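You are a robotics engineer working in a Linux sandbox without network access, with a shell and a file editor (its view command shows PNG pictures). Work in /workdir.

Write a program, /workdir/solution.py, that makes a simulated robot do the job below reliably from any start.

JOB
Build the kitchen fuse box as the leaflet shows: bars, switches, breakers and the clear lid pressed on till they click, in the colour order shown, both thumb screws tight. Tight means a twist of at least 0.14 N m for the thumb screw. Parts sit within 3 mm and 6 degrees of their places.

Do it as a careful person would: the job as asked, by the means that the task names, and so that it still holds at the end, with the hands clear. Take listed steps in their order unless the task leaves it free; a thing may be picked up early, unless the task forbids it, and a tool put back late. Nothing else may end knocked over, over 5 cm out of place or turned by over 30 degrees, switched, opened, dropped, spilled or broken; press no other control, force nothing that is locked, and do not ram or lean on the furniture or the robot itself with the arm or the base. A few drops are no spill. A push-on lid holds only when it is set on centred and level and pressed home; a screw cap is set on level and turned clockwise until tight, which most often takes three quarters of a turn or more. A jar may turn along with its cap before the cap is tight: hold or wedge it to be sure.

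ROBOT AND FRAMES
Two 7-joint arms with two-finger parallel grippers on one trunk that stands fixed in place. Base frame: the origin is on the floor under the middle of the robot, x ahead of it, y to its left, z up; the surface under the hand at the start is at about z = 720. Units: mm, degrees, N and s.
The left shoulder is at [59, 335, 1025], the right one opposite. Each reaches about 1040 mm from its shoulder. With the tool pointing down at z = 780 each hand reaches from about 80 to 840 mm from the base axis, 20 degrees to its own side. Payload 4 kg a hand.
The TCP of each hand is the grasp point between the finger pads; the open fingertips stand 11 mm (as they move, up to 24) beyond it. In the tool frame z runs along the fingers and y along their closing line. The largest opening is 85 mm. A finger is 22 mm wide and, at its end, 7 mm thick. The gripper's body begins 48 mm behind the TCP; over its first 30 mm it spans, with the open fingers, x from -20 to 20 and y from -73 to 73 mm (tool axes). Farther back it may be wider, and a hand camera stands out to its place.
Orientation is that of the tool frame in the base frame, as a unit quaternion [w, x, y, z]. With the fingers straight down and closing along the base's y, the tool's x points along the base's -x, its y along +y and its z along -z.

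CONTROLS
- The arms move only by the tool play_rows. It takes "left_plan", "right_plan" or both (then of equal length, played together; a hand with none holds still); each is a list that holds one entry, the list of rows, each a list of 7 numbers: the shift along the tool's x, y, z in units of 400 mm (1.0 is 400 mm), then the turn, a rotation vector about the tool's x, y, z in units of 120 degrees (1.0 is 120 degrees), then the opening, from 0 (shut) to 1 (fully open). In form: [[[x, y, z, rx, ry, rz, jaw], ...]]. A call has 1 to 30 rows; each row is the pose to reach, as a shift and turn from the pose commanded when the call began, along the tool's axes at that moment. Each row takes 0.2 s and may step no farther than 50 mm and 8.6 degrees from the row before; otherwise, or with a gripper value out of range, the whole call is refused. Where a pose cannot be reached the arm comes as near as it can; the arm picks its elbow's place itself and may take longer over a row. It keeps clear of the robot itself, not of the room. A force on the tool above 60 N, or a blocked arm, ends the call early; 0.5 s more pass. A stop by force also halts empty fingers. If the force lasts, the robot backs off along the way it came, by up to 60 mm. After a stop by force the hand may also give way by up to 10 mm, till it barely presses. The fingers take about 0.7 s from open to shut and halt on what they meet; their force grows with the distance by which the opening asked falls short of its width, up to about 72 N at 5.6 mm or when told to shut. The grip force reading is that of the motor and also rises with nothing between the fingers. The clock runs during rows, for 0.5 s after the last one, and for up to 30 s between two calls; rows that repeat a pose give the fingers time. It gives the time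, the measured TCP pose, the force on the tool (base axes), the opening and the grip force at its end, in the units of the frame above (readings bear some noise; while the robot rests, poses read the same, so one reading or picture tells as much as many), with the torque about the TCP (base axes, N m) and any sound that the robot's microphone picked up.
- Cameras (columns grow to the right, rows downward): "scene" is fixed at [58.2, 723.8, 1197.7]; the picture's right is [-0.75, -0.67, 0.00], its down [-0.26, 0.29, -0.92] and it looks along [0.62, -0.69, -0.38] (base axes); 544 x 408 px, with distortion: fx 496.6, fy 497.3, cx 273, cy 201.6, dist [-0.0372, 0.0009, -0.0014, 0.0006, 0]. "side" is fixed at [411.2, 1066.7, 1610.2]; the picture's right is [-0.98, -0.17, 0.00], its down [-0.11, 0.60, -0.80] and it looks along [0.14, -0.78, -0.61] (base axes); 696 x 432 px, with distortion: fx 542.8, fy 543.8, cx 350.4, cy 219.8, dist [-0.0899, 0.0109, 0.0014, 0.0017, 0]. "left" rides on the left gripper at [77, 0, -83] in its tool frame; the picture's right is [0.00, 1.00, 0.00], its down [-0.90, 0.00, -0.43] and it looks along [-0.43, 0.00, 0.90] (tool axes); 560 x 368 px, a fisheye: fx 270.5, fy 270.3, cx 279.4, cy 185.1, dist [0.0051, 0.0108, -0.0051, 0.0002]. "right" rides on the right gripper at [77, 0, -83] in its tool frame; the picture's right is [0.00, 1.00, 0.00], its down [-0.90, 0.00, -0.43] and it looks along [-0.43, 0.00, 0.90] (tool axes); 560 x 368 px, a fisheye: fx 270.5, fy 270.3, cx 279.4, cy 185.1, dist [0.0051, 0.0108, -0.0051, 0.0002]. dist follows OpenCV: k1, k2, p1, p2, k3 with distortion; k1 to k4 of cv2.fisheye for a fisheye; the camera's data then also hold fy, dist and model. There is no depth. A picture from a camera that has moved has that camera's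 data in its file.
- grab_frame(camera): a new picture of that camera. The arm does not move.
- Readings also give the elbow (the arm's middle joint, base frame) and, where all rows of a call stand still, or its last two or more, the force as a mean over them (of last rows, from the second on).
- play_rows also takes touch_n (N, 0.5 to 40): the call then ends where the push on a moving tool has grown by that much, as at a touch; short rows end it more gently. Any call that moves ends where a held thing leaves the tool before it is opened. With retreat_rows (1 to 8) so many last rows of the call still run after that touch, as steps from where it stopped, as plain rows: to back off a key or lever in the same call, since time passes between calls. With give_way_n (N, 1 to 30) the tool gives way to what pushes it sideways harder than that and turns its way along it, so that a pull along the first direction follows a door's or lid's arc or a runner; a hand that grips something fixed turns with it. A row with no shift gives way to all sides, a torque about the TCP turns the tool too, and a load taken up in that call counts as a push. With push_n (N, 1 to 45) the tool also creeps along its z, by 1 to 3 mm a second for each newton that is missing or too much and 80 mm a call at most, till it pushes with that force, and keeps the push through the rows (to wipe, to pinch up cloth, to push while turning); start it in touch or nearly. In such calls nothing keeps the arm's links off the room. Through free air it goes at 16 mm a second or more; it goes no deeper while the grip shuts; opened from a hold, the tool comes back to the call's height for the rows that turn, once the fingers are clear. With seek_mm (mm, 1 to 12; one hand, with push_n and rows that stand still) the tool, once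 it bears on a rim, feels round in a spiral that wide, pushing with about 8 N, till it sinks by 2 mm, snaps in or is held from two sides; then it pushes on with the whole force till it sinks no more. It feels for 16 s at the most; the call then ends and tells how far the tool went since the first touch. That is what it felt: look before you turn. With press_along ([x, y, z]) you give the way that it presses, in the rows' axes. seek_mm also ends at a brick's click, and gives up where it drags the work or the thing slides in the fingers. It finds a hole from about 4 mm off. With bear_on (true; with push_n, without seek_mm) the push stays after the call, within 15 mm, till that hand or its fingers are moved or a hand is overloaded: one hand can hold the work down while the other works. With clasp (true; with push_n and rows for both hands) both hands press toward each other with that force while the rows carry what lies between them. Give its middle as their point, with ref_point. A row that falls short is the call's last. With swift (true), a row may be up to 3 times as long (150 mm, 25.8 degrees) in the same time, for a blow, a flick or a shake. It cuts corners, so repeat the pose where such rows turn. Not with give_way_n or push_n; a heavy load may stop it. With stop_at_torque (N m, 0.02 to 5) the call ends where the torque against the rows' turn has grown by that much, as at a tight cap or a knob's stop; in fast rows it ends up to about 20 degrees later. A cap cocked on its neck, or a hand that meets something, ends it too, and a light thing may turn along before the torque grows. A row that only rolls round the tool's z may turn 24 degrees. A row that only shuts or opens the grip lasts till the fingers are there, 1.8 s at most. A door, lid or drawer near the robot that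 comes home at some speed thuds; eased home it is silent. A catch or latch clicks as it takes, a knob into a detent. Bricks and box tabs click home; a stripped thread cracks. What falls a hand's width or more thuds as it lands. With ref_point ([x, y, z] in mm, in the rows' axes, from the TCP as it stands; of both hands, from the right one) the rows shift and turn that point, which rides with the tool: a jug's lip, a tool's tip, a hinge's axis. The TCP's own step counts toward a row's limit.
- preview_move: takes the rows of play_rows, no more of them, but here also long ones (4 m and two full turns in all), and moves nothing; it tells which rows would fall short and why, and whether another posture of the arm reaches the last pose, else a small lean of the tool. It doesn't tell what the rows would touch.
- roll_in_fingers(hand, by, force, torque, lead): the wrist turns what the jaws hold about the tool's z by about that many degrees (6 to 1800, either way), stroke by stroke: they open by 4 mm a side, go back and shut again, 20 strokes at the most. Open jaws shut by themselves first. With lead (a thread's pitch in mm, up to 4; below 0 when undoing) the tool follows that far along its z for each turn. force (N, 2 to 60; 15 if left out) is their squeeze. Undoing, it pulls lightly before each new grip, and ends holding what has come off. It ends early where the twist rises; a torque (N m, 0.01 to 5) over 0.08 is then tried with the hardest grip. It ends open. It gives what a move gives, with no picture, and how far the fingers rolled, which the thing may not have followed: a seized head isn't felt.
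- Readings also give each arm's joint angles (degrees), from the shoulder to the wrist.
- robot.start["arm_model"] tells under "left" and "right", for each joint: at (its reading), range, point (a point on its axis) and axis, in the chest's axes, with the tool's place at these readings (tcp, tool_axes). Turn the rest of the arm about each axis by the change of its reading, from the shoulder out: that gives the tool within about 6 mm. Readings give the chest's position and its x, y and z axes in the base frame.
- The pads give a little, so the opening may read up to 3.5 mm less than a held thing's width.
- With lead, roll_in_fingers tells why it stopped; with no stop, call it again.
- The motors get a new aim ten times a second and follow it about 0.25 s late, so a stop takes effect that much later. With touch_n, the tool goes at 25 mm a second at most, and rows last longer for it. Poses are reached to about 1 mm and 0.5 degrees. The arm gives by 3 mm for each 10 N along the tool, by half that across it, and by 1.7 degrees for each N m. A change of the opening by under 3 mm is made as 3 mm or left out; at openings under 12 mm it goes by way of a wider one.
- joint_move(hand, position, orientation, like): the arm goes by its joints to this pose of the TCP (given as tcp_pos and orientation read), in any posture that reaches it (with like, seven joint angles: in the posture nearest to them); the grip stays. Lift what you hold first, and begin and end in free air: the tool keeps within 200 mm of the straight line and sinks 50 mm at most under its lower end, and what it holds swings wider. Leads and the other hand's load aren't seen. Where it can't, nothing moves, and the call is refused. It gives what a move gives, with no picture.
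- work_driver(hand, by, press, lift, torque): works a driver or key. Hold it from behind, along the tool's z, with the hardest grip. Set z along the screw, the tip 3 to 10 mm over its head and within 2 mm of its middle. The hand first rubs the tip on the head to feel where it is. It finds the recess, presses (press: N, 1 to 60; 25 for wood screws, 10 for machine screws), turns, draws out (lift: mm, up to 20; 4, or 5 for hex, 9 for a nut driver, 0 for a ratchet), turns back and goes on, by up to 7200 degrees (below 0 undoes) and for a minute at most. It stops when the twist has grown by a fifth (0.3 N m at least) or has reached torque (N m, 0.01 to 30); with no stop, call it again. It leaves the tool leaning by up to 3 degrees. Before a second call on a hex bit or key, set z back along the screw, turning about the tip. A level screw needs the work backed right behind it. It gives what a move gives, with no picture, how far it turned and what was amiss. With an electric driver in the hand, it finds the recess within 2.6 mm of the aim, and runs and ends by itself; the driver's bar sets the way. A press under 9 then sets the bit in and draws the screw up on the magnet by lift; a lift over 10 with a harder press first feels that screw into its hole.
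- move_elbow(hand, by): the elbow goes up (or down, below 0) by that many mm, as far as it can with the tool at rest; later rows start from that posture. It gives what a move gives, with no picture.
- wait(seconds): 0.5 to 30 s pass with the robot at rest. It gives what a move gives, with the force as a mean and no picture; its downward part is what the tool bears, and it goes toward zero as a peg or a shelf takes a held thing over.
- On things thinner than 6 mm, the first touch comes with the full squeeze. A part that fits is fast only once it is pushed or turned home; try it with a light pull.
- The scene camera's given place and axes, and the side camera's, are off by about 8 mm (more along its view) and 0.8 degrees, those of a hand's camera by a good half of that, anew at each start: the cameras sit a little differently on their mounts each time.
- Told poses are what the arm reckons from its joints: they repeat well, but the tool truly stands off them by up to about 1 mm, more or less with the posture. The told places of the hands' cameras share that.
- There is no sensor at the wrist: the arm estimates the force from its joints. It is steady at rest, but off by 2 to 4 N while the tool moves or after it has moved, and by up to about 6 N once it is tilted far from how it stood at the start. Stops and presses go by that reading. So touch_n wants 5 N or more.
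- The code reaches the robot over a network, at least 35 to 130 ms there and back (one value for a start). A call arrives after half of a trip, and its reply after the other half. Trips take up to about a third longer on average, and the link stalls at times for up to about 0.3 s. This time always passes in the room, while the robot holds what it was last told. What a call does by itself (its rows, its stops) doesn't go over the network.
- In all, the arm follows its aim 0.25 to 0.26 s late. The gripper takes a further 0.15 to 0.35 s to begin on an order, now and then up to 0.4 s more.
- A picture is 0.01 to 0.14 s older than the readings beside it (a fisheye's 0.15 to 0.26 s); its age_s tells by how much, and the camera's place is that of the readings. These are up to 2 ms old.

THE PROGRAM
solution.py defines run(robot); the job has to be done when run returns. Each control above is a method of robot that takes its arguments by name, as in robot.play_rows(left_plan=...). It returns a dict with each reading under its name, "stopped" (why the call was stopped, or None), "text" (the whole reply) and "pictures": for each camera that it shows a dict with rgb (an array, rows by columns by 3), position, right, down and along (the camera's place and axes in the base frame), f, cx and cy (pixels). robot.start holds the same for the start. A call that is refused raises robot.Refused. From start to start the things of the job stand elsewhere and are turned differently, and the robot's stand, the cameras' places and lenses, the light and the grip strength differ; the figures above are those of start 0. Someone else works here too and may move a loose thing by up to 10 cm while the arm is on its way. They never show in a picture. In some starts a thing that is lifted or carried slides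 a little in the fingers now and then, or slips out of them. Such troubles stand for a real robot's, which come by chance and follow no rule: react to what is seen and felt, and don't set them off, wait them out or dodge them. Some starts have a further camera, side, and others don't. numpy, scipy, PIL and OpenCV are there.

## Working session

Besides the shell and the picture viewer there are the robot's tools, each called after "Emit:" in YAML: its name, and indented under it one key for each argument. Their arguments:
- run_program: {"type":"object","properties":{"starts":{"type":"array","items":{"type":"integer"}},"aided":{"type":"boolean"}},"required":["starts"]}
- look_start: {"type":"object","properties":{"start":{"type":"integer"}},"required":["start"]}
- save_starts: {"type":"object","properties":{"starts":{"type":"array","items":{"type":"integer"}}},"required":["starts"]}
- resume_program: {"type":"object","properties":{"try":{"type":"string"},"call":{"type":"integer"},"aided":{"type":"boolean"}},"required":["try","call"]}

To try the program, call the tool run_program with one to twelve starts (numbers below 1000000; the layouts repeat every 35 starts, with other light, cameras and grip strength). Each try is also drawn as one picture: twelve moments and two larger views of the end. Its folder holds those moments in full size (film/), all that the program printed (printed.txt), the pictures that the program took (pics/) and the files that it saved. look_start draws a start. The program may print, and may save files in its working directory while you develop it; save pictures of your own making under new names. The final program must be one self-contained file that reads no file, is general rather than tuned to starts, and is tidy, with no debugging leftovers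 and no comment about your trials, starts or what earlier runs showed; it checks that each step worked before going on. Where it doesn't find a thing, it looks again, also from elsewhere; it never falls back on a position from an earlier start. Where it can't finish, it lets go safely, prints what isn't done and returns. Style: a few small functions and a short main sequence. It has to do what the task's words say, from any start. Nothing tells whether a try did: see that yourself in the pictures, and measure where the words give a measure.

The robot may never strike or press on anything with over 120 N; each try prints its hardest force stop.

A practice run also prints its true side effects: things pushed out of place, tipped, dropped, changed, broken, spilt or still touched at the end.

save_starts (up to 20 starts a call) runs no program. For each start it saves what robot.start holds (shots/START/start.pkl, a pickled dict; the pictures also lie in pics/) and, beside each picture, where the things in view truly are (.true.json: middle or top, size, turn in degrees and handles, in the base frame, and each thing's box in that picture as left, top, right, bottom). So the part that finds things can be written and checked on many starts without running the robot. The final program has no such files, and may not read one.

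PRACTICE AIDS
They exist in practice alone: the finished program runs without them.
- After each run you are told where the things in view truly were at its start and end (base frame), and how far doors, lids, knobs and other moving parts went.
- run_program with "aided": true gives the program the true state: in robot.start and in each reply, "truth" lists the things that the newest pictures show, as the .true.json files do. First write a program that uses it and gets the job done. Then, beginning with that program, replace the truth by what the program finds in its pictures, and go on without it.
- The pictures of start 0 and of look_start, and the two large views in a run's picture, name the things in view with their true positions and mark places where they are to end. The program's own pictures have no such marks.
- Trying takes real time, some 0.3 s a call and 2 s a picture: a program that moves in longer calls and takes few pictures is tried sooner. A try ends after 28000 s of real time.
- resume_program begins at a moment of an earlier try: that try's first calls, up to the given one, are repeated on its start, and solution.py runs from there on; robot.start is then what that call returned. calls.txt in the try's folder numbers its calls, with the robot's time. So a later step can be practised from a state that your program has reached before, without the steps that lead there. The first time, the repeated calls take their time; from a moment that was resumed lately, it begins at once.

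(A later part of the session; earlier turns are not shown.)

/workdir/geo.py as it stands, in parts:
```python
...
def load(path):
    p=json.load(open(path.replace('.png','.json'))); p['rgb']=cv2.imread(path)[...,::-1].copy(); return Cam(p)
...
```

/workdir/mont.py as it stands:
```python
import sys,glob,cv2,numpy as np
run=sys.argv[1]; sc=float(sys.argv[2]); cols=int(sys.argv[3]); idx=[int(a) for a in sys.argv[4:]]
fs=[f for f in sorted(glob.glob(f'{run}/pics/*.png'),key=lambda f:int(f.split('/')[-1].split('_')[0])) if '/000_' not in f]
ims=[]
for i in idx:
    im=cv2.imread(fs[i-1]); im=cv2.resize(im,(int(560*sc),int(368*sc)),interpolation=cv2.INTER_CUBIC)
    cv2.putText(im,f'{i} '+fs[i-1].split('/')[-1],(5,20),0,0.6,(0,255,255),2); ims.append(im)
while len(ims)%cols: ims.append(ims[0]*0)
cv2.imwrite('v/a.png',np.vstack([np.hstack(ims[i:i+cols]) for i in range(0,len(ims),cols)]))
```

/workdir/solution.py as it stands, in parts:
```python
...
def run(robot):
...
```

View /workdir/v/b.png

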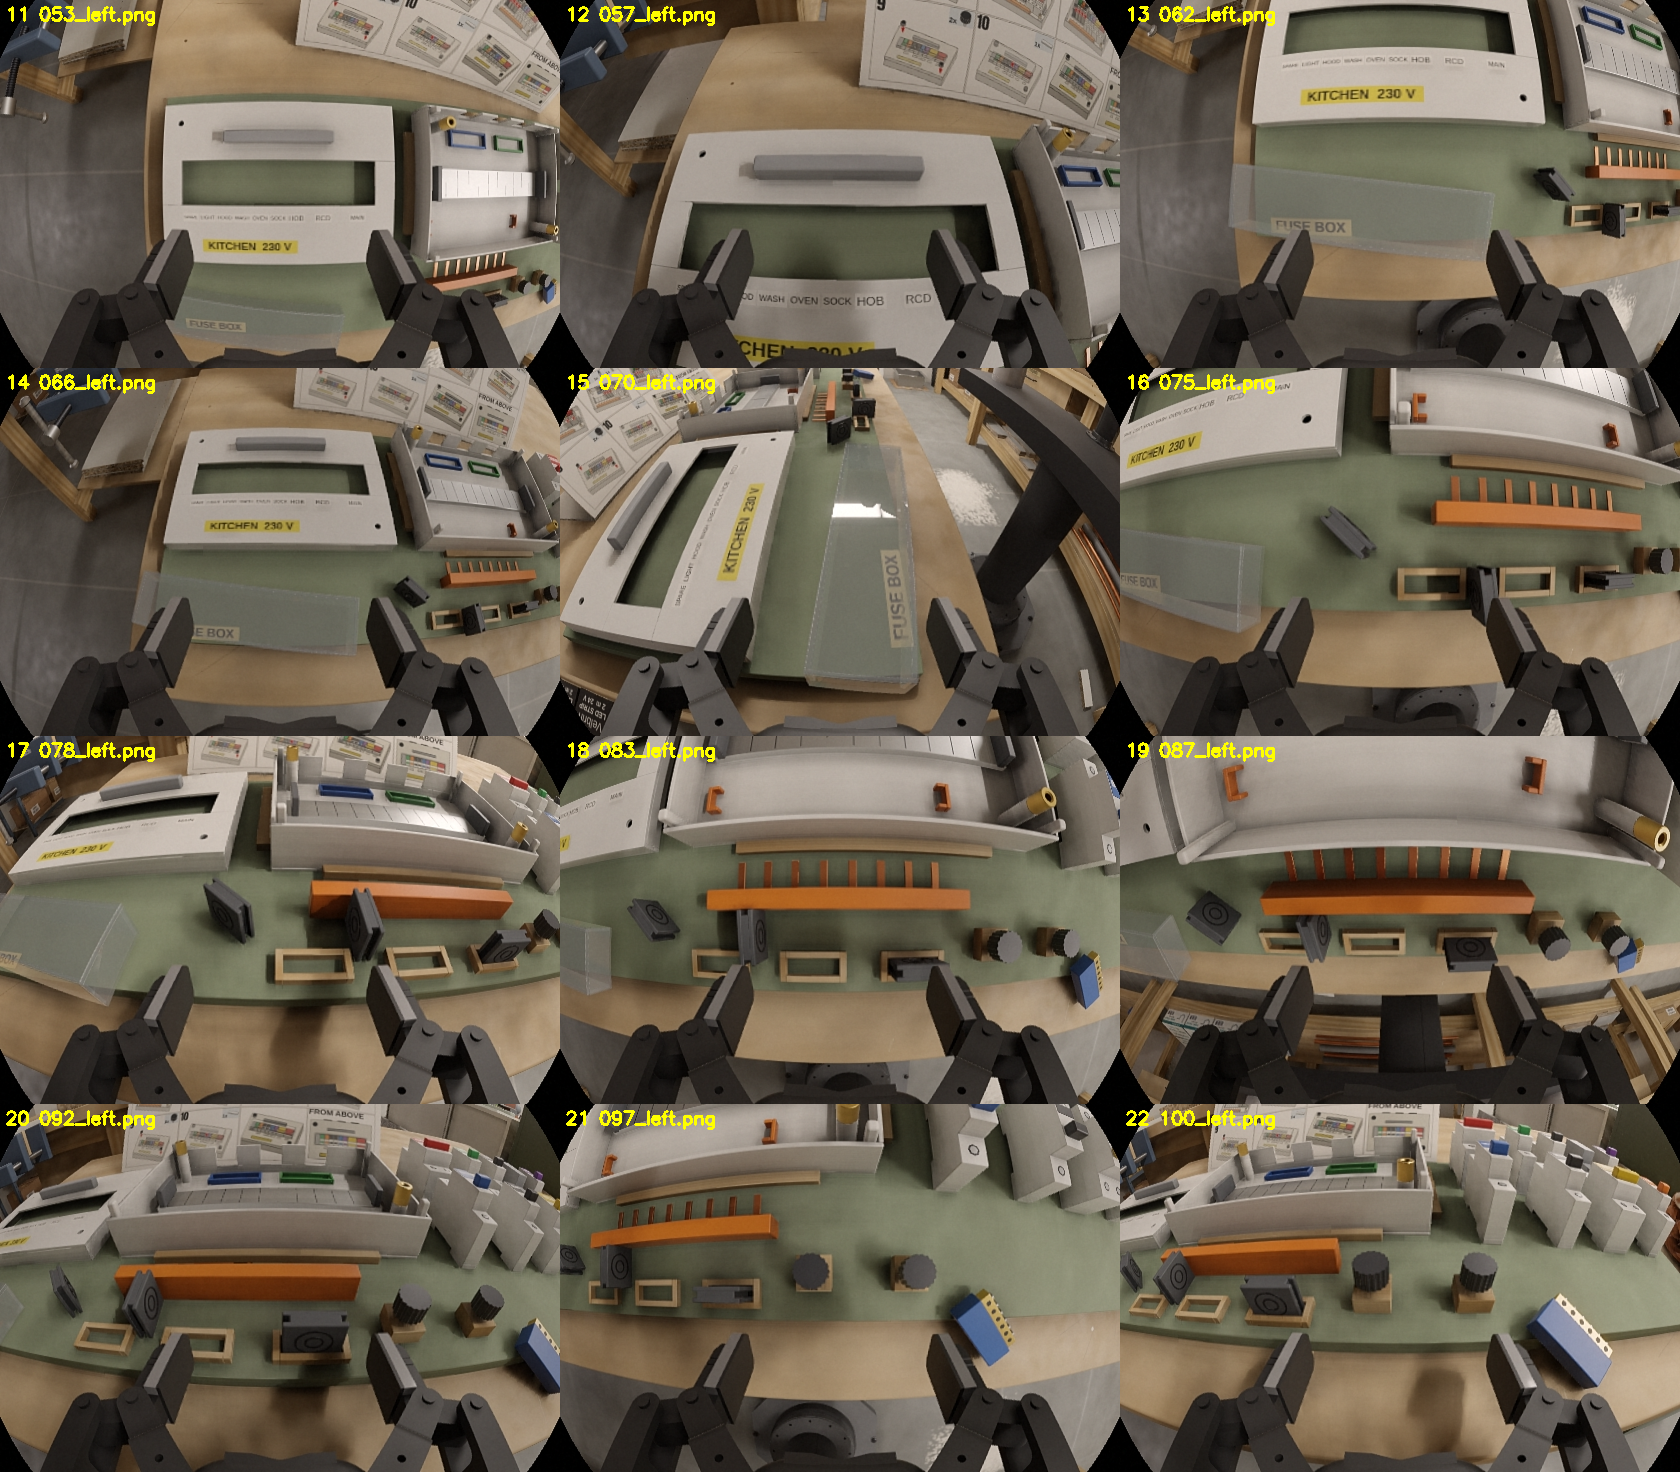

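View /workdir/v/c.png

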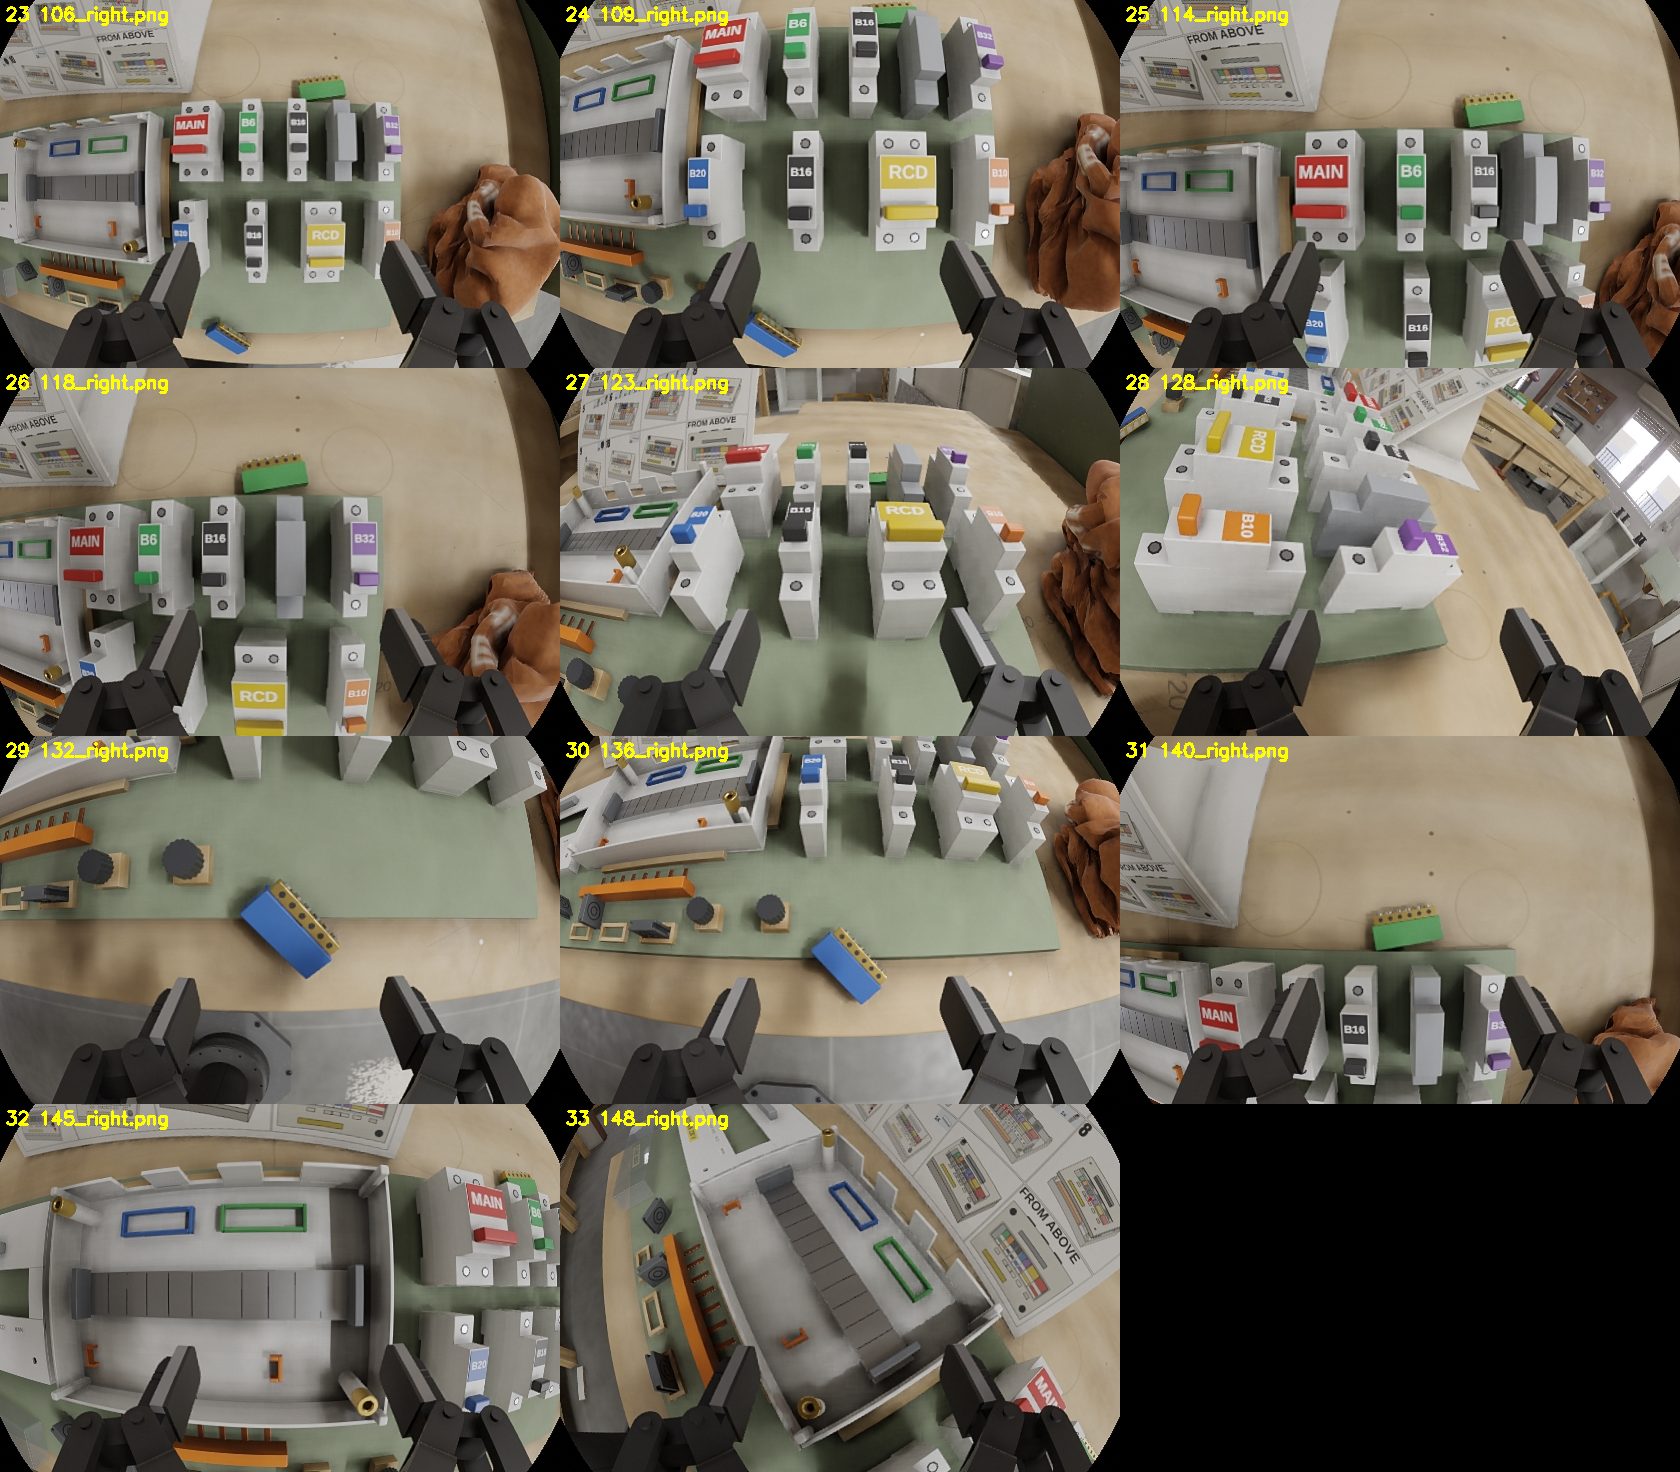

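```bash
cd /workdir && python3 mont.py runs/004_start0 1.7 2 2 3 4 5 6 1
```

```text
(no output)
```

View /workdir/v/a.png

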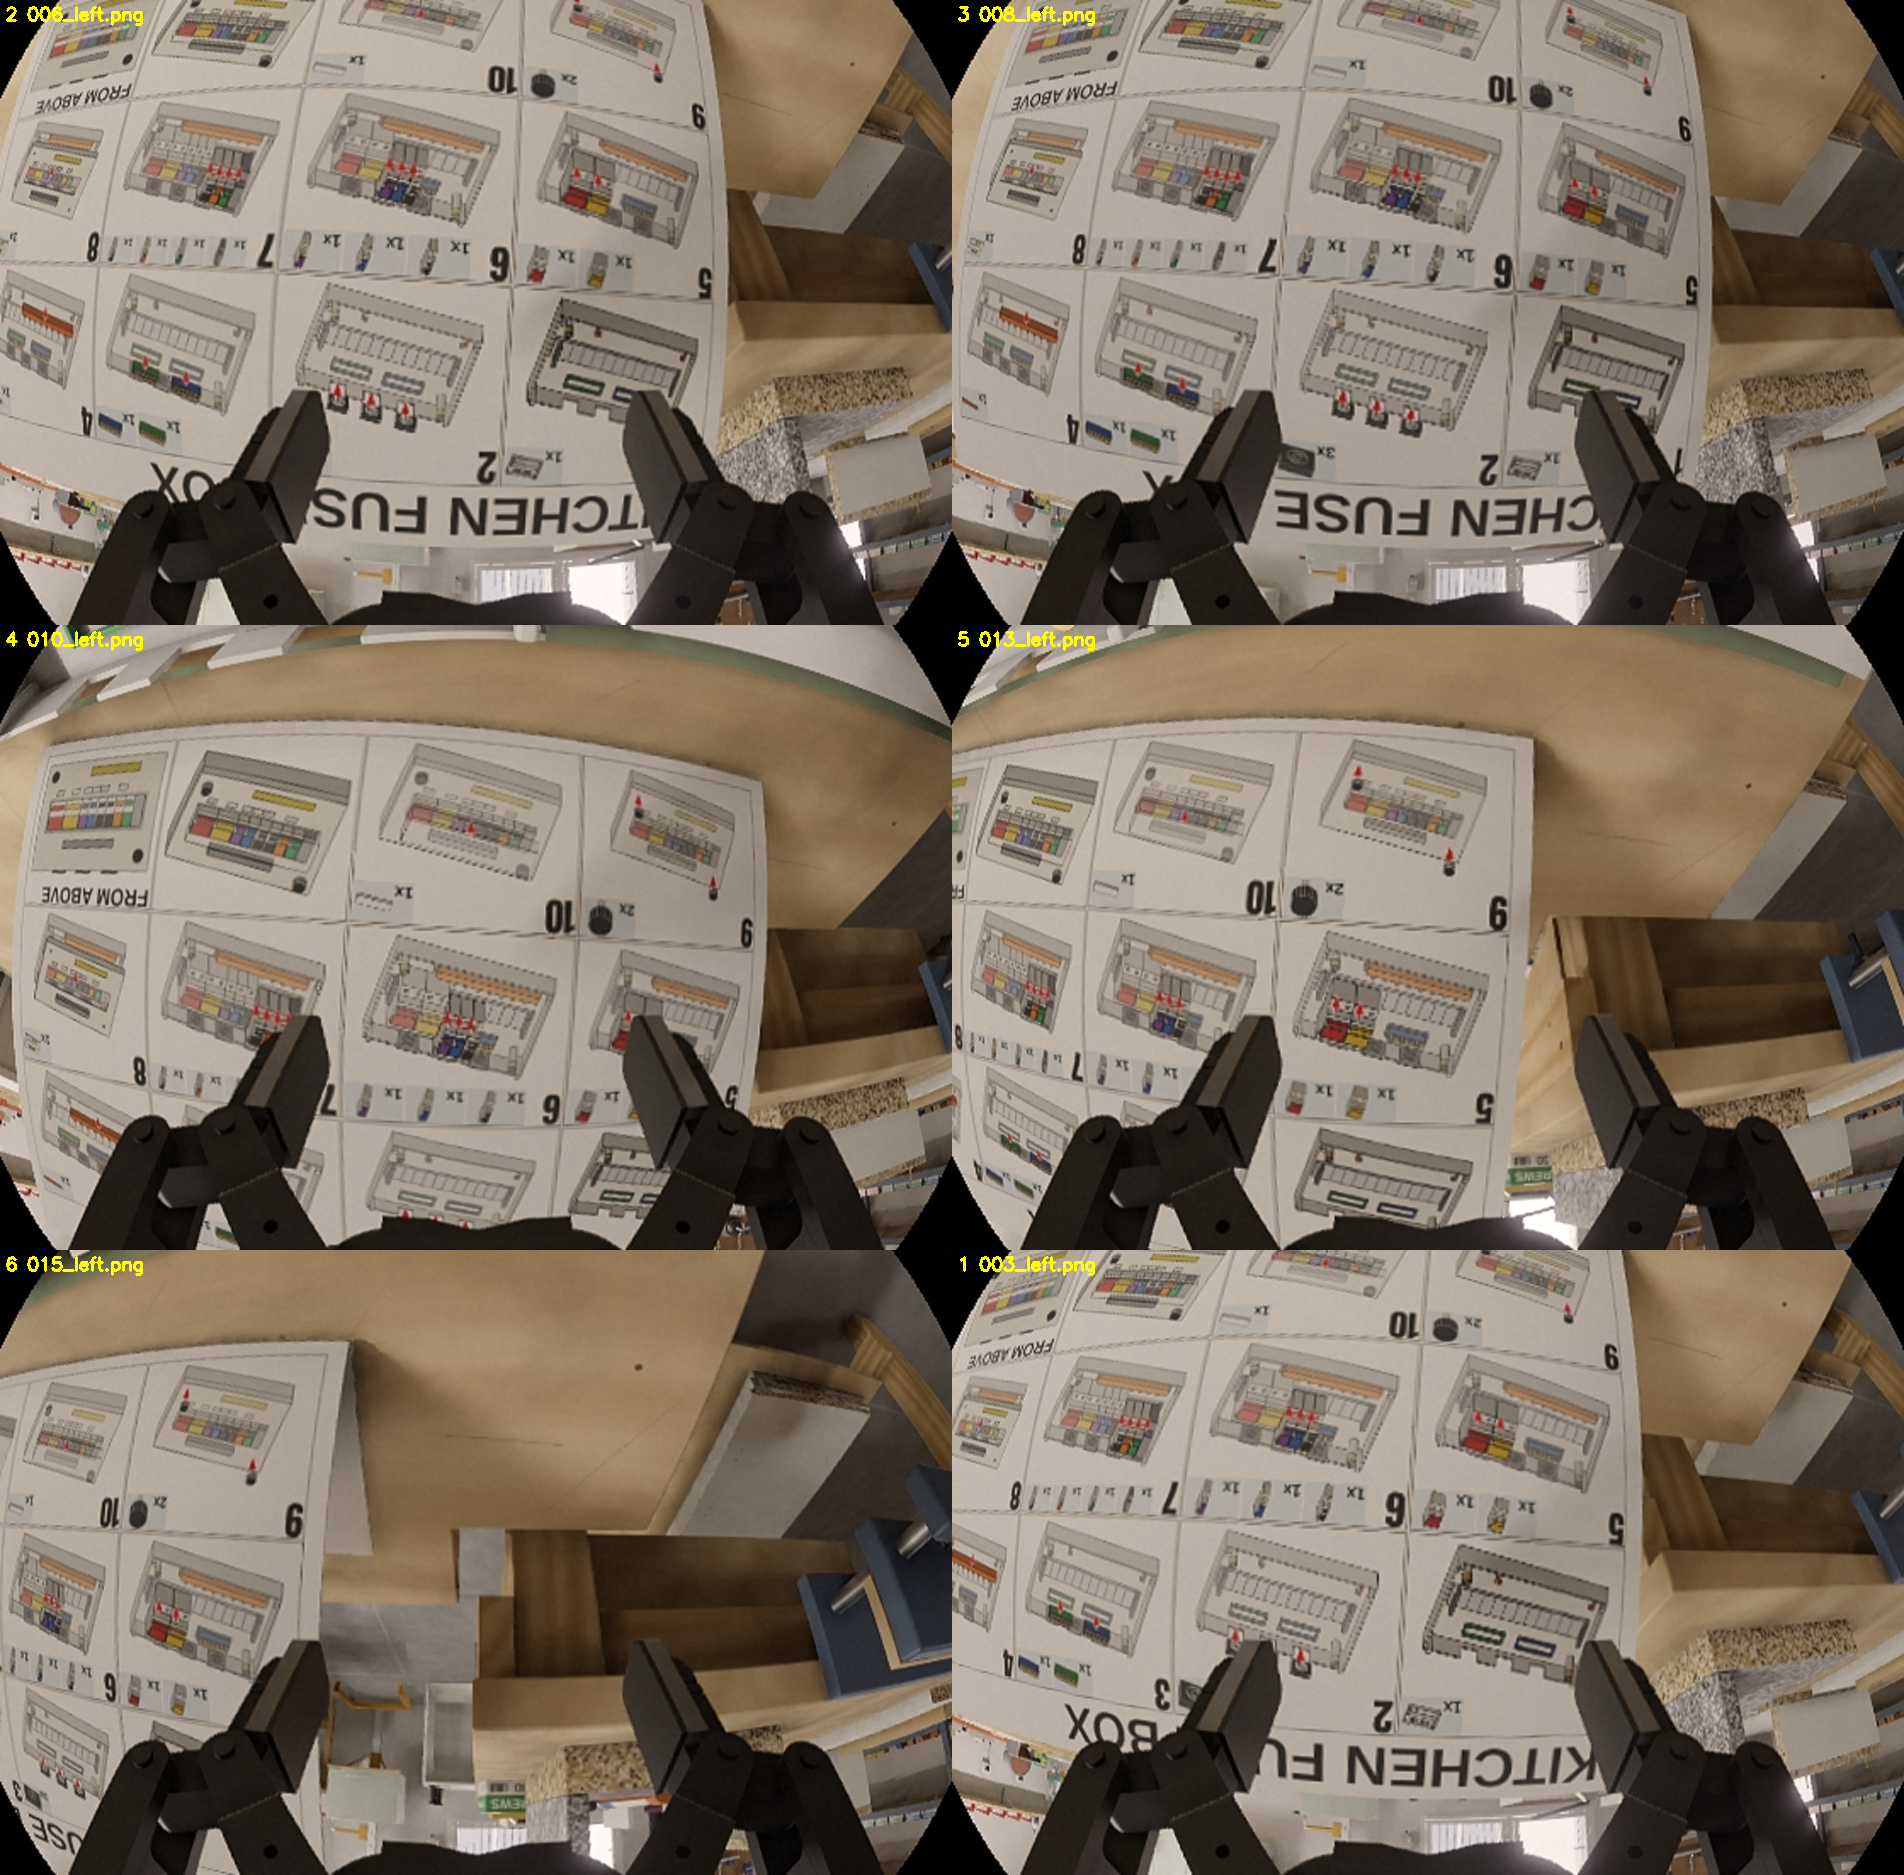

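```bash
cd /workdir && cat ba.py | head -60 && python3 -c "
import pickle,numpy as np
d=pickle.load(open('shots/0/start.pkl','rb'))
print(d.keys())
m=d['arm_model']
for s in m:
    print(s,m[s] if isinstance(m[s],str) else '')
    if isinstance(m[s],dict):
        for k,v in m[s].items():
            if isinstance(v,list) and isinstance(v[0],dict):
                for j in v: print('  ',j)
            else: print('  ',k,v)
print({k:v for k,v in d['pictures']['left'].items() if k!='rgb'})
print(d['text'])
"; cat runs/006_start0/pics/003_left.json; ls runs/006_start0/pics/*.png; cat runs/006_start0/calls.txt | head -8
```

```text
import sys,glob,pickle
from geo import *
from scipy.optimize import least_squares
from scipy.sparse import lil_matrix
def files(run): return [f for f in sorted(glob.glob(f'{run}/pics/*.png'),key=lambda f:int(f.split('/')[-1].split('_')[0])) if '/000_' not in f]
def fmask(c):
    m=np.full((368,560),255,np.uint8)
    cv2.fillPoly(m,[np.array([(160,220),(205,220),(205,285),(190,320),(215,338),(345,338),(370,320),(355,285),(355,220),(400,220),(440,275),(500,275),(540,368),(20,368),(60,275),(120,275)])],0)
    return m
def run_ba(cams):
    sift=cv2.SIFT_create(1500,contrastThreshold=0.02); F=[]
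    for c in cams:
        g=cv2.resize(cv2.cvtColor(c.rgb,cv2.COLOR_RGB2GRAY),None,fx=1,fy=1)
        k,d=sift.detectAndCompute(g,fmask(c)); F.append((np.array([p.pt for p in k])-0.25,d))
    bf=cv2.BFMatcher(); M=[]
    for i in range(len(cams)):
        for j in range(i):
            if np.linalg.norm(cams[i].pos-cams[j].pos)<20: continue
            m=[a for a,b in bf.knnMatch(F[i][1],F[j][1],2) if a.distance<0.7*b.distance]
            if len(m)<8: continue
            a=F[i][0][[x.queryIdx for x in m]]; b=F[j][0][[x.trainIdx for x in m]]
            ra=cams[i].ray(a); rb=cams[j].ray(b); t=cams[i].pos-cams[j].pos
            n=np.cross(t,ra); e=np.abs((n*rb).sum(1))/np.linalg.norm(n,axis=1)
            ok=e<0.06
            if ok.sum()>6: M.append((i,j,ra[ok]@cams[i].R,rb[ok]@cams[j].R))
    print(len(M),sum(len(m[2]) for m in M))
    def poses(x):
        E=Rot.from_rotvec(np.radians(x[3:6])).as_matrix(); out=[]
        for k,c in enumerate(cams):
            d=x[6+6*k:12+6*k]; out.append((c.pos+c.R@x[:3]+d[:3],Rot.from_rotvec(np.radians(d[3:])).as_matrix()@c.R@E))
        return out
    def res(x):
        P=poses(x); r=[]
        for i,j,a,b in M:
            ra=a@P[i][1].T; rb=b@P[j][1].T; t=P[i][0]-P[j][0]; n=np.cross(t,ra); n2=np.cross(t,rb)
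            e=(n*rb).sum(1)/np.sqrt((n*n).sum(1)+(n2*n2).sum(1))*270/0.3
            r.append(np.sign(e)*np.sqrt(np.log1p(e*e/2)*2))
        d=x[6:].reshape(-1,6)/[.4,.4,.4,.05,.05,.05]
        return np.concatenate(r+[d.ravel(),x[:6]/[4,4,4,.5,.5,.5]])
    x=np.zeros(6+6*len(cams))
    s=least_squares(lambda y:res(np.r_[y,x[6:]]),x[:6],loss='soft_l1'); x[:6]=s.x; print(s.x.round(2))
    s=least_squares(res,x,max_nfev=30); x=s.x; print(x[:6].round(2)); print(x[6:].reshape(-1,6).std(0).round(2), np.median(np.abs(s.fun)))
    return poses(x)
if __name__=='__main__':
    run=sys.argv[1]; out={}
    for side in('left','right'):
        fs=[f for f in files(run) if side in f]
        if not fs: continue
        for f,p in zip(fs,run_ba([load(f) for f in fs])): out[f]=p
    pickle.dump(out,open(run.split('/')[-1]+'_ba.pkl','wb'))
dict_keys(['stopped', 'text', 't', 'left_tcp_pos', 'left_orientation', 'left_force', 'left_ft_torque', 'left_grip_width', 'left_grasp_force', 'left_joint angles', 'left_elbow', 'right_tcp_pos', 'right_orientation', 'right_force', 'right_ft_torque', 'right_grip_width', 'right_grasp_force', 'right_joint angles', 'right_elbow', 'chest position', 'chest axes', 'pictures', 'arm_model'])
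left 
   at [-13.21, 25.82, -44.24, 78.28, 17.9, 82.98, 149.67]
   range [[-175.0, 175.0], [-126.0, 126.0], [-175.0, 175.0], [2.0, 145.0], [-175.0, 175.0], [-117.0, 117.0], [-175.0, 175.0]]
   point [[60.0, 330.0, -128.4], [58.8, 335.2, 0.0], [146.5, 362.4, 189.4], [232.9, 378.0, 380.7], [408.6, 268.3, 357.1], [499.3, 215.1, 344.1], [499.3, 215.1, 176.6]]
   axis [[0.0, 0.0, -1.0], [-0.2285, 0.9735, 0.0], [0.4241, 0.0995, 0.9002], [0.4477, 0.8409, -0.3039], [0.857, -0.5006, -0.1227], [0.5045, 0.8634, 0.0012], [0.0003, 0.0012, -1.0]]
   slides [False, False, False, False, False, False, False]
   tcp [499.3, 215.3, 34.6]
   tool_axes [[-1.0, -0.0006, -0.0003], [-0.0006, 1.0, 0.0012], [0.0003, 0.0012, -1.0]]
right 
   at [-31.55, 32.81, -62.17, 80.9, 28.88, 83.3, 149.88]
   range [[-175.0, 175.0], [-126.0, 126.0], [-175.0, 175.0], [2.0, 145.0], [-175.0, 175.0], [-117.0, 117.0], [-175.0, 175.0]]
   point [[60.0, -330.0, -128.4], [57.2, -334.6, 0.0], [151.0, -399.7, 176.8], [245.7, -454.3, 356.7], [422.5, -345.8, 335.4], [513.5, -293.0, 323.0], [513.4, -293.0, 155.5]]
   axis [[0.0, 0.0, 1.0], [0.5232, 0.8522, 0.0], [-0.4618, 0.2835, -0.8404], [-0.3891, 0.7868, 0.4792], [-0.8601, -0.4965, 0.1169], [-0.5, 0.866, -0.0005], [0.0, 0.0005, 1.0]]
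   slides [False, False, False, False, False, False, False]
   tcp [513.4, -293.1, 13.5]
   tool_axes [[-1.0, 0.002, 0.0], [0.002, 1.0, -0.0005], [0.0, -0.0005, -1.0]]
{'position': array([ 423.6,  215.5, 1141.2]), 'right': array([-6.e-04,  1.e+00,  3.e-04]), 'down': array([9.021e-01, 4.000e-04, 4.315e-01]), 'along': array([ 4.315e-01,  5.000e-04, -9.021e-01]), 'f': 270.5, 'cx': 279.4, 'cy': 185.1, 'fy': 270.3, 'dist': array([ 0.0051,  0.0108, -0.0051,  0.0002]), 'model': 'fisheye', 'age_s': 0.171}
t: 0.0
left_tcp_pos: [499.4, 215.0, 1059.4]
left_orientation: [0.0, 0.0, 1.0, 0.001]
left_force: [0.0, 0.0, 0.0]
left_ft_torque: [0.0, 0.0, 0.0]
left_grip_width: 85.2
left_grasp_force: 0.0
left_joint angles: [-13.2, 25.8, -44.2, 78.3, 17.9, 83.0, 149.7]
left_elbow: [233.0, 378.1, 1405.2]
right_tcp_pos: [513.4, -293.0, 1038.3]
right_orientation: [0.0, 0.001, 1.0, 0.0]
right_force: [0.0, 0.0, 0.0]
right_ft_torque: [0.0, 0.0, 0.0]
right_grip_width: 85.2
right_grasp_force: 0.0
right_joint angles: [-31.5, 32.8, -62.2, 80.9, 28.9, 83.3, 149.9]
right_elbow: [246.0, -454.0, 1381.1]
chest position: [0.0, 0.0, 1024.9]
chest axes: [[1.0, 0.0, 0.0], [0.0, 1.0, 0.0], [0.0, 0.0, 1.0]]
runs/006_start0/pics/000_left.png
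runs/006_start0/pics/000_right.png
runs/006_start0/pics/000_scene.png
runs/006_start0/pics/000_side.png
runs/006_start0/pics/004_left.png
runs/006_start0/pics/005_right.png
runs/006_start0/pics/007_left.png
runs/006_start0/pics/008_right.png
runs/006_start0/pics/010_left.png
runs/006_start0/pics/011_right.png
runs/006_start0/pics/014_left.png
runs/006_start0/pics/015_right.png
runs/006_start0/pics/017_left.png
runs/006_start0/pics/018_right.png
runs/006_start0/pics/020_left.png
runs/006_start0/pics/021_right.png
1 3.2 s play_rows
2 5.6 s play_rows
3 5.6 s grab_frame
4 5.7 s grab_frame
5 7.5 s play_rows
6 7.5 s grab_frame
7 7.6 s grab_frame
8 9.3 s play_rowscat: runs/006_start0/pics/003_left.json: No such file or directory
```

```bash
mkdir -p /workdir/src && cd /workdir && cat > src/a_geom.py <<'EOF'
"""Builds the kitchen fuse box from its kit, finding every part with the two hand cameras."""
import itertools

import cv2
import numpy as np
from scipy.spatial.transform import Rotation

# ---------------------------------------------------------------- poses (4 x 4, mm and degrees)

X, Y, Z = np.eye(3)


def turn(axis, degrees):
    """Pose that turns about an axis through the origin."""
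    return twist(np.r_[0, 0, 0, np.asarray(axis, float) * degrees])


def shift(*xyz):
    pose = np.eye(4)
    pose[:3, 3] = np.ravel(xyz)
    return pose


def twist(steps):
    """Poses from shifts and rotation vectors, six numbers each."""
    steps = np.asarray(steps, float)
    poses = np.broadcast_to(np.eye(4), steps.shape[:-1] + (4, 4)).copy()
    poses[..., :3, :3] = Rotation.from_rotvec(steps[..., 3:], degrees=True).as_matrix()
    poses[..., :3, 3] = steps[..., :3]
    return poses


def untwist(pose):
    return np.concatenate([pose[..., :3, 3], Rotation.from_matrix(pose[..., :3, :3]).as_rotvec(degrees=True)], -1)


def nudge(pose, steps):
    """The pose shifted along, and turned on the spot about, the base axes."""
    moves = twist(steps)
    out = moves @ pose
    out[..., :3, 3] = pose[..., :3, 3] + moves[..., :3, 3]
    return out


def apart(pose, other):
    """The step that nudges the other pose on to this one."""
    step = untwist(pose @ inv(other))
    step[..., :3] = pose[..., :3, 3] - other[..., :3, 3]
    return step


def carry(pose, points):
    return points @ np.swapaxes(pose[..., :3, :3], -1, -2) + pose[..., None, :3, 3]


def unit(vectors):
    return vectors / (norm(vectors)[..., None] + 1e-9)


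def norm(vectors):
    return np.sqrt((vectors * vectors).sum(-1))


inv = np.linalg.inv


# ---------------------------------------------------------------- shapes

class Block:
    """A coloured cuboid, or the upright cylinder within it."""

    def __init__(self, colour, x, y, z, round_=False):
        spans = np.array([(-s / 2, s / 2) if np.isscalar(s) else sorted(s) for s in (x, y, z)], float)
        self.colour, self.round = colour, round_
        self.mid, self.half = spans.mean(1), (spans[:, 1] - spans[:, 0]) / 2

    def holds(self, points):
        reach = np.abs(points - self.mid) / self.half
        return (reach.max(-1) < 1) & ((norm(reach[..., :2]) < 1) | (not self.round))

    def ring(self, count):
        angles = np.arange(count) * 2 * np.pi / count
        return np.c_[np.cos(angles), np.sin(angles), 0 * angles]

    def edges(self, step):
        """Points on the edges, each with the normals of the two faces that meet there."""
        if self.round:
            radius, ring = self.half[0], self.ring(24)
            for out, up in itertools.product(self.ring(max(8, int(6.3 * radius / step))), (Z, -Z)):
                yield self.mid + out * radius + up * self.half, up, out
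            for a, b in zip(ring, np.roll(ring, 1, 0)):
                for along in spread(self.half[2], step):
                    yield self.mid + unit(a + b) * radius + along * Z, a, b
            return
        for axis, a, b in ((X, Y, Z), (Y, Z, X), (Z, X, Y)):
            for s, t, along in itertools.product((1, -1), (1, -1), spread(self.half @ axis, step)):
                yield self.mid + (s * a + t * b) * self.half + along * axis, s * a, t * b

    def faces(self, step):
        """Points on the faces, with their normals."""
        for axis, a, b in ((X, Y, Z), (Y, Z, X), (Z, X, Y))[2 * self.round:]:
            for s, u, v in itertools.product((1, -1), spread(self.half @ a, step), spread(self.half @ b, step)):
                if not self.round or np.hypot(u, v) < self.half[0]:
                    yield self.mid + s * axis * self.half + u * a + v * b, s * axis
        if self.round:
            for out, up in itertools.product(self.ring(max(6, int(6.3 * self.half[0] / step))), spread(self.half[2], step)):
                yield self.mid + out * self.half[0] + up * Z, out


def spread(half, step):
    """Evenly spread places along a stretch; none on one that is very short."""
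    count = max(1, round(2 * half / step)) if half > 0.6 else 0
    return ((np.arange(count) + 0.5) / max(count, 1) * 2 - 1) * half


def disc(colour, x, y, radius, z):
    return Block(colour, (x - radius, x + radius), (y - radius, y + radius), z, True)


class Shape:
    """A union of blocks, with points along the edges and over the faces that show."""

    def __init__(self, blocks, step=4.0):
        self.blocks = blocks
        self.mids, self.halves = np.array([b.mid for b in blocks]), np.array([b.half for b in blocks])
        self.cores = self.halves * [(0.8, 0.8, 1) if b.round else (1, 1, 1) for b in blocks]
        self.low, self.high = (self.mids - self.halves).min(0), (self.mids + self.halves).max(0)
        edges, faces = [], []
        for index, block in enumerate(blocks):
            at, a, b = np.array(list(block.edges(step))).transpose(1, 0, 2)
            over_a, over_b, beyond = (self.colour_at(at + 0.05 * d, block) for d in (a - b, b - a, a + b))
            thin = (block.half[2] < 0.6) & (a[:, 2] + b[:, 2] < 0)
            shows = (over_a != block.colour) & (over_b != block.colour) & ((over_a == '') | (over_b == '')) & ~thin
            edges.append(np.c_[at, a, b, np.full(len(at), index)][shows])
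            at, out = np.array(list(block.faces(step * 1.3))).transpose(1, 0, 2)
            faces.append(np.c_[at, out, np.full(len(at), index)][self.colour_at(at + 0.05 * out, block) == ''])
        edges, faces = np.vstack(edges), np.vstack(faces)
        self.edge, self.edge_a, self.edge_b, self.edge_block = edges[:, :3], edges[:, 3:6], edges[:, 6:9], edges[:, 9].astype(int)
        self.edge_along = unit(np.cross(self.edge_a, self.edge_b))
        self.face, self.face_out, self.face_block = faces[:, :3], faces[:, 3:6], faces[:, 6].astype(int)

    def colour_at(self, points, skip):
        colours = np.full(len(points), '', object)
        for block in self.blocks:
            if block is not skip:
                colours[block.holds(points)] = block.colour
        return colours

    def hides(self, pose, eye, points):
        """Which of the points the shape hides from the eye."""
        back = inv(pose)
        origin = carry(back, eye[None])[0]
        slope = 1 / (carry(back, points) - origin + 1e-9).astype(np.float32)[:, None]
        thick = self.cores.min(1) > 0.3
        mids, cores = (self.mids - origin)[thick].astype(np.float32), self.cores[thick].astype(np.float32) - 0.15
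        enter, leave = (mids * slope - cores * np.abs(slope)).max(-1), (mids * slope + cores * np.abs(slope)).min(-1)
        return ((enter < leave) & (enter < 0.998) & (leave > 0)).any(-1)
EOF
cat > src/c_view.py <<'EOF'


# ---------------------------------------------------------------- pictures and model fits

class View:
    """A hand camera's picture; mount holds the correction of that camera's told place."""

    def __init__(self, picture, mount, tool, opening):
        self.rgb, self.mount, self.tool, self.opening = picture['rgb'].astype(np.float32), mount, tool, opening
        self.focal, self.centre = np.array([picture['f'], picture['fy']]), np.array([picture['cx'], picture['cy']])
        self.dist = picture['dist']
        self.told = shift(picture['position'])
        self.told[:3, :3] = Rotation.from_matrix(np.array([picture[k] for k in ('right', 'down', 'along')]).T).as_matrix()

    @property
    def pose(self):
        return self.told @ self.mount

    def project(self, points):
        pose = self.pose
        local = (points - pose[:3, 3]) @ pose[:3, :3]
        off_axis = np.hypot(local[..., 0], local[..., 1]) + 1e-6
        angle = np.arctan2(off_axis, local[..., 2])
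        scale = angle * np.polyval([*self.dist[::-1], 1], angle * angle) / off_axis
        return local[..., :2] * scale[..., None] * self.focal + self.centre

    def inside(self, pixels, margin=3):
        size = np.array(self.rgb.shape[1::-1])
        return (pixels > margin).all(-1) & (pixels < size - margin).all(-1) & (norm(pixels - self.centre) < 282)

    def read(self, image, pixels):
        flat = pixels.reshape(-1, 2).astype(np.float32)
        flat = np.resize(flat, (len(flat) // 1000 + 1, 1000, 2))
        values = cv2.remap(image, flat, None, cv2.INTER_LINEAR, borderMode=cv2.BORDER_REPLICATE)
        return values.reshape((-1,) + image.shape[2:])[:pixels.size // 2].reshape(pixels.shape[:-1] + image.shape[2:])


def seen_edges(view, shape, pose, others):
    """Indices of the shape's edge points that the view shows."""
    eye, points = view.pose[:3, 3], carry(pose, shape.edge)
    sight = unit((eye - points) @ pose[:3, :3])
    a, b = (sight * shape.edge_a).sum(1), (sight * shape.edge_b).sum(1)
    smooth = (shape.edge_a * shape.edge_b).sum(1) > 0.5
    keep = np.flatnonzero(np.where(smooth, a * b < 0, np.maximum(a, b) > 0) & view.inside(view.project(points)))
    for other, place in [(shape, pose), *others]:
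        keep = keep[~other.hides(place, eye, points[keep])]
    return keep


def trace(view, points, along, reach):
    """For points on model edges: pixels across to the picture's edge, its strength, and pixels per mm of shift."""
    pixels = view.project(points)
    slopes = np.stack([view.project(points + 0.1 * axis) - pixels for axis in (X, Y, Z)], -1) * 10
    tangent = unit((slopes @ along[..., None])[..., 0])
    normal = tangent[:, ::-1] * (1, -1)
    offsets = np.arange(-np.ceil(1.6 * reach) - 1.5, np.ceil(1.6 * reach) + 1.6, 0.5)
    line = pixels[:, None] + offsets[:, None] * normal[:, None]
    profile = sum(view.read(view.rgb, line + k * tangent[:, None]) for k in (-1.5, 0, 1.5)) / 3
    contrast = norm(profile[:, 2:] - profile[:, :-2]) / np.sqrt(profile[:, 1:-1].mean(-1) / 120 + 0.1)
    before, here, after = contrast[:, :-2], contrast[:, 1:-1], contrast[:, 2:]
    merit = np.sqrt(here) * ((here >= before) & (here >= after)) * np.exp(-0.5 * (offsets[2:-2] / reach) ** 2)
    best = np.arange(len(points)), merit.argmax(1)
    fine = (before - after)[best] / (2 * (before + after - 2 * here)[best] - 1e-6)
    return offsets[2:-2][best[1]] + 0.5 * fine.clip(-1, 1), here[best] * (merit[best] > 0), (normal[:, None] @ slopes)[:, 0]
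EOF
cat > dev.py <<'EOF'
import glob,json,pickle,sys,time
import numpy as np, cv2
def source(): return ''.join(open(f).read() for f in sorted(glob.glob('/workdir/src/*.py')))
exec(compile(source(),'all_src','exec'),globals())
open('/workdir/v/all_src.py','w').write(source())
def files(run): return [f for f in sorted(glob.glob(f'{run}/pics/*.png'),key=lambda f:int(f.split('/')[-1].split('_')[0])) if '/000_' not in f]
CAMT=np.eye(4); CAMT[:3,:3]=np.array([[0,1,0],[-.9021,0,-.4315],[-.4315,0,.9021]]).T; CAMT[:3,3]=[75.8,0,-81.8]
def loadv(f,mount=None,opening=85.2):
    p=json.load(open(f.replace('.png','.json'))); p['rgb']=cv2.imread(f)[...,::-1].copy()
    v=View(p,np.eye(4) if mount is None else mount,None,opening); v.tool=v.told@inv(CAMT); v.name=f; return v
def baviews(run='runs/005_start0'):
    P=pickle.load(open(run.split('/')[-1]+'_ba.pkl','rb')); out=[None]
    for f in files(run):
        v=loadv(f); T=np.eye(4); T[:3,3],T[:3,:3]=P[f]; v.mount=inv(v.told)@T; out.append(v)
    return out
def overlay(v,items,others=(),crop=None,scale=3,size=None,dots=True,pad=8):
    pts=[]
    for k,(s,T) in enumerate(items):
        keep=seen_edges(v,s,T,[i for j,i in enumerate(items) if j!=k]+list(others))
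        P=carry(T,s.edge[keep]); A=s.edge_along[keep]@T[:3,:3].T
        pts.append(np.stack([v.project(P-.5*A),v.project(P+.5*A)],1))
    pts=np.vstack(pts)
    if crop is None:
        q=pts.reshape(-1,2) if len(pts) else np.array([[0,0],[560,368]])
        crop=(*np.maximum(q.min(0)-pad,0).astype(int),*np.minimum(q.max(0)+pad,[560,368]).astype(int))
    x0,y0,x1,y1=crop
    if size: scale=min(size[0]/(x1-x0),size[1]/(y1-y0))
    M=np.array([[scale,0,(0.5-x0)*scale-.5],[0,scale,(0.5-y0)*scale-.5]])
    im=cv2.warpAffine(v.rgb.clip(0,255).astype(np.uint8),M,size or (int((x1-x0)*scale),int((y1-y0)*scale)),flags=cv2.INTER_CUBIC)
    if dots:
        for a,b in pts@M[:,:2].T+M[:,2]: cv2.line(im,tuple((a*16).astype(int)),tuple((b*16).astype(int)),(255,0,255),1,cv2.LINE_AA,4)
    return im
def sheet(ims,cols,name='v/a.png'):
    h=max(i.shape[0] for i in ims); w=max(i.shape[1] for i in ims)
    ims=[np.pad(i,((0,h-i.shape[0]),(0,w-i.shape[1]),(0,0))) for i in ims]
    while len(ims)%cols: ims.append(ims[0]*0)
    cv2.imwrite(name,np.vstack([np.hstack(ims[i:i+cols]) for i in range(0,len(ims),cols)])[...,::-1])
def label(im,t):
    cv2.putText(im,str(t),(3,14),0,0.5,(255,255,0),1,cv2.LINE_AA); return im
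np.set_printoptions(precision=2,suppress=True,linewidth=160)
EOF
python3 - <<'EOF'
exec(open('/workdir/dev.py').read())
import os; os.chdir('/workdir')
d=pickle.load(open('shots/0/start.pkl','rb'))
for side in('left','right'):
    q=d[side+'_orientation']; T=shift(d[side+'_tcp_pos']); T[:3,:3]=Rotation.from_quat([*q[1:],q[0]]).as_matrix()
    v=View(d['pictures'][side],np.eye(4),T,85); print(inv(T)@v.told)
for s in (1,2,3,35,70):
    d=pickle.load(open(f'shots/{s}/start.pkl','rb'))
    for side in('left','right'):
        q=d[side+'_orientation']; T=shift(d[side+'_tcp_pos']); T[:3,:3]=Rotation.from_quat([*q[1:],q[0]]).as_matrix()
        v=View(d['pictures'][side],np.eye(4),T,85); print(s,untwist(inv(T)@v.told),v.focal,v.centre,np.array(v.dist)*100,v.rgb.shape)
V=baviews()
sheet([label(cv2.resize(V[i].rgb.astype(np.uint8)[y0:y1,x0:x1],None,fx=4,fy=4,interpolation=cv2.INTER_CUBIC),i) for i,x0,y0,x1,y1 in[(9,130,0,360,130),(9,300,90,530,260),(8,200,80,430,200),(19,40,0,270,140),(19,330,0,560,140),(10,170,40,400,170)]],2)
EOF
```

```text
[[  0.    -0.9   -0.43  75.8 ]
 [  1.     0.    -0.     0.66]
 [  0.    -0.43   0.9  -81.8 ]
 [  0.     0.     0.     1.  ]]
[[ -0.    -0.9   -0.43  77.1 ]
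 [  1.     0.    -0.     0.65]
 [  0.    -0.43   0.9  -82.7 ]
 [  0.     0.     0.     1.  ]]
1 [ 75.56  -0.69 -81.35 -19.92 -20.05  88.28] [270.5 270.3] [279.4 185.1] [ 0.51  1.08 -0.51  0.02] (368, 560, 3)
1 [ 76.3    1.2  -82.7  -19.9  -19.93  88.32] [270.5 270.3] [279.4 185.1] [ 0.51  1.08 -0.51  0.02] (368, 560, 3)
2 [ 75.8   -0.4  -81.9  -20.01 -20.05  88.36] [270.5 270.3] [279.4 185.1] [ 0.51  1.08 -0.51  0.02] (368, 560, 3)
2 [ 76.43   0.95 -82.95 -20.02 -19.99  88.4 ] [270.5 270.3] [279.4 185.1] [ 0.51  1.08 -0.51  0.02] (368, 560, 3)
3 [ 77.74   0.79 -81.76 -20.03 -19.87  88.35] [270.5 270.3] [279.4 185.1] [ 0.51  1.08 -0.51  0.02] (368, 560, 3)
3 [ 77.2   -0.7  -82.9  -20.06 -19.95  88.35] [270.5 270.3] [279.4 185.1] [ 0.51  1.08 -0.51  0.02] (368, 560, 3)
35 [ 77.04   0.66 -81.35 -19.78 -19.9   88.36] [270.5 270.3] [279.4 185.1] [ 0.51  1.08 -0.51  0.02] (368, 560, 3)
35 [ 77.3    0.6  -82.8  -19.86 -19.91  88.43] [270.5 270.3] [279.4 185.1] [ 0.51  1.08 -0.51  0.02] (368, 560, 3)
70 [ 77.6   -0.29 -82.1  -19.91 -19.96  88.5 ] [270.5 270.3] [279.4 185.1] [ 0.51  1.08 -0.51  0.02] (368, 560, 3)
70 [ 76.44  -0.5  -82.55 -19.94 -19.98  88.5 ] [270.5 270.3] [279.4 185.1] [ 0.51  1.08 -0.51  0.02] (368, 560, 3)
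```

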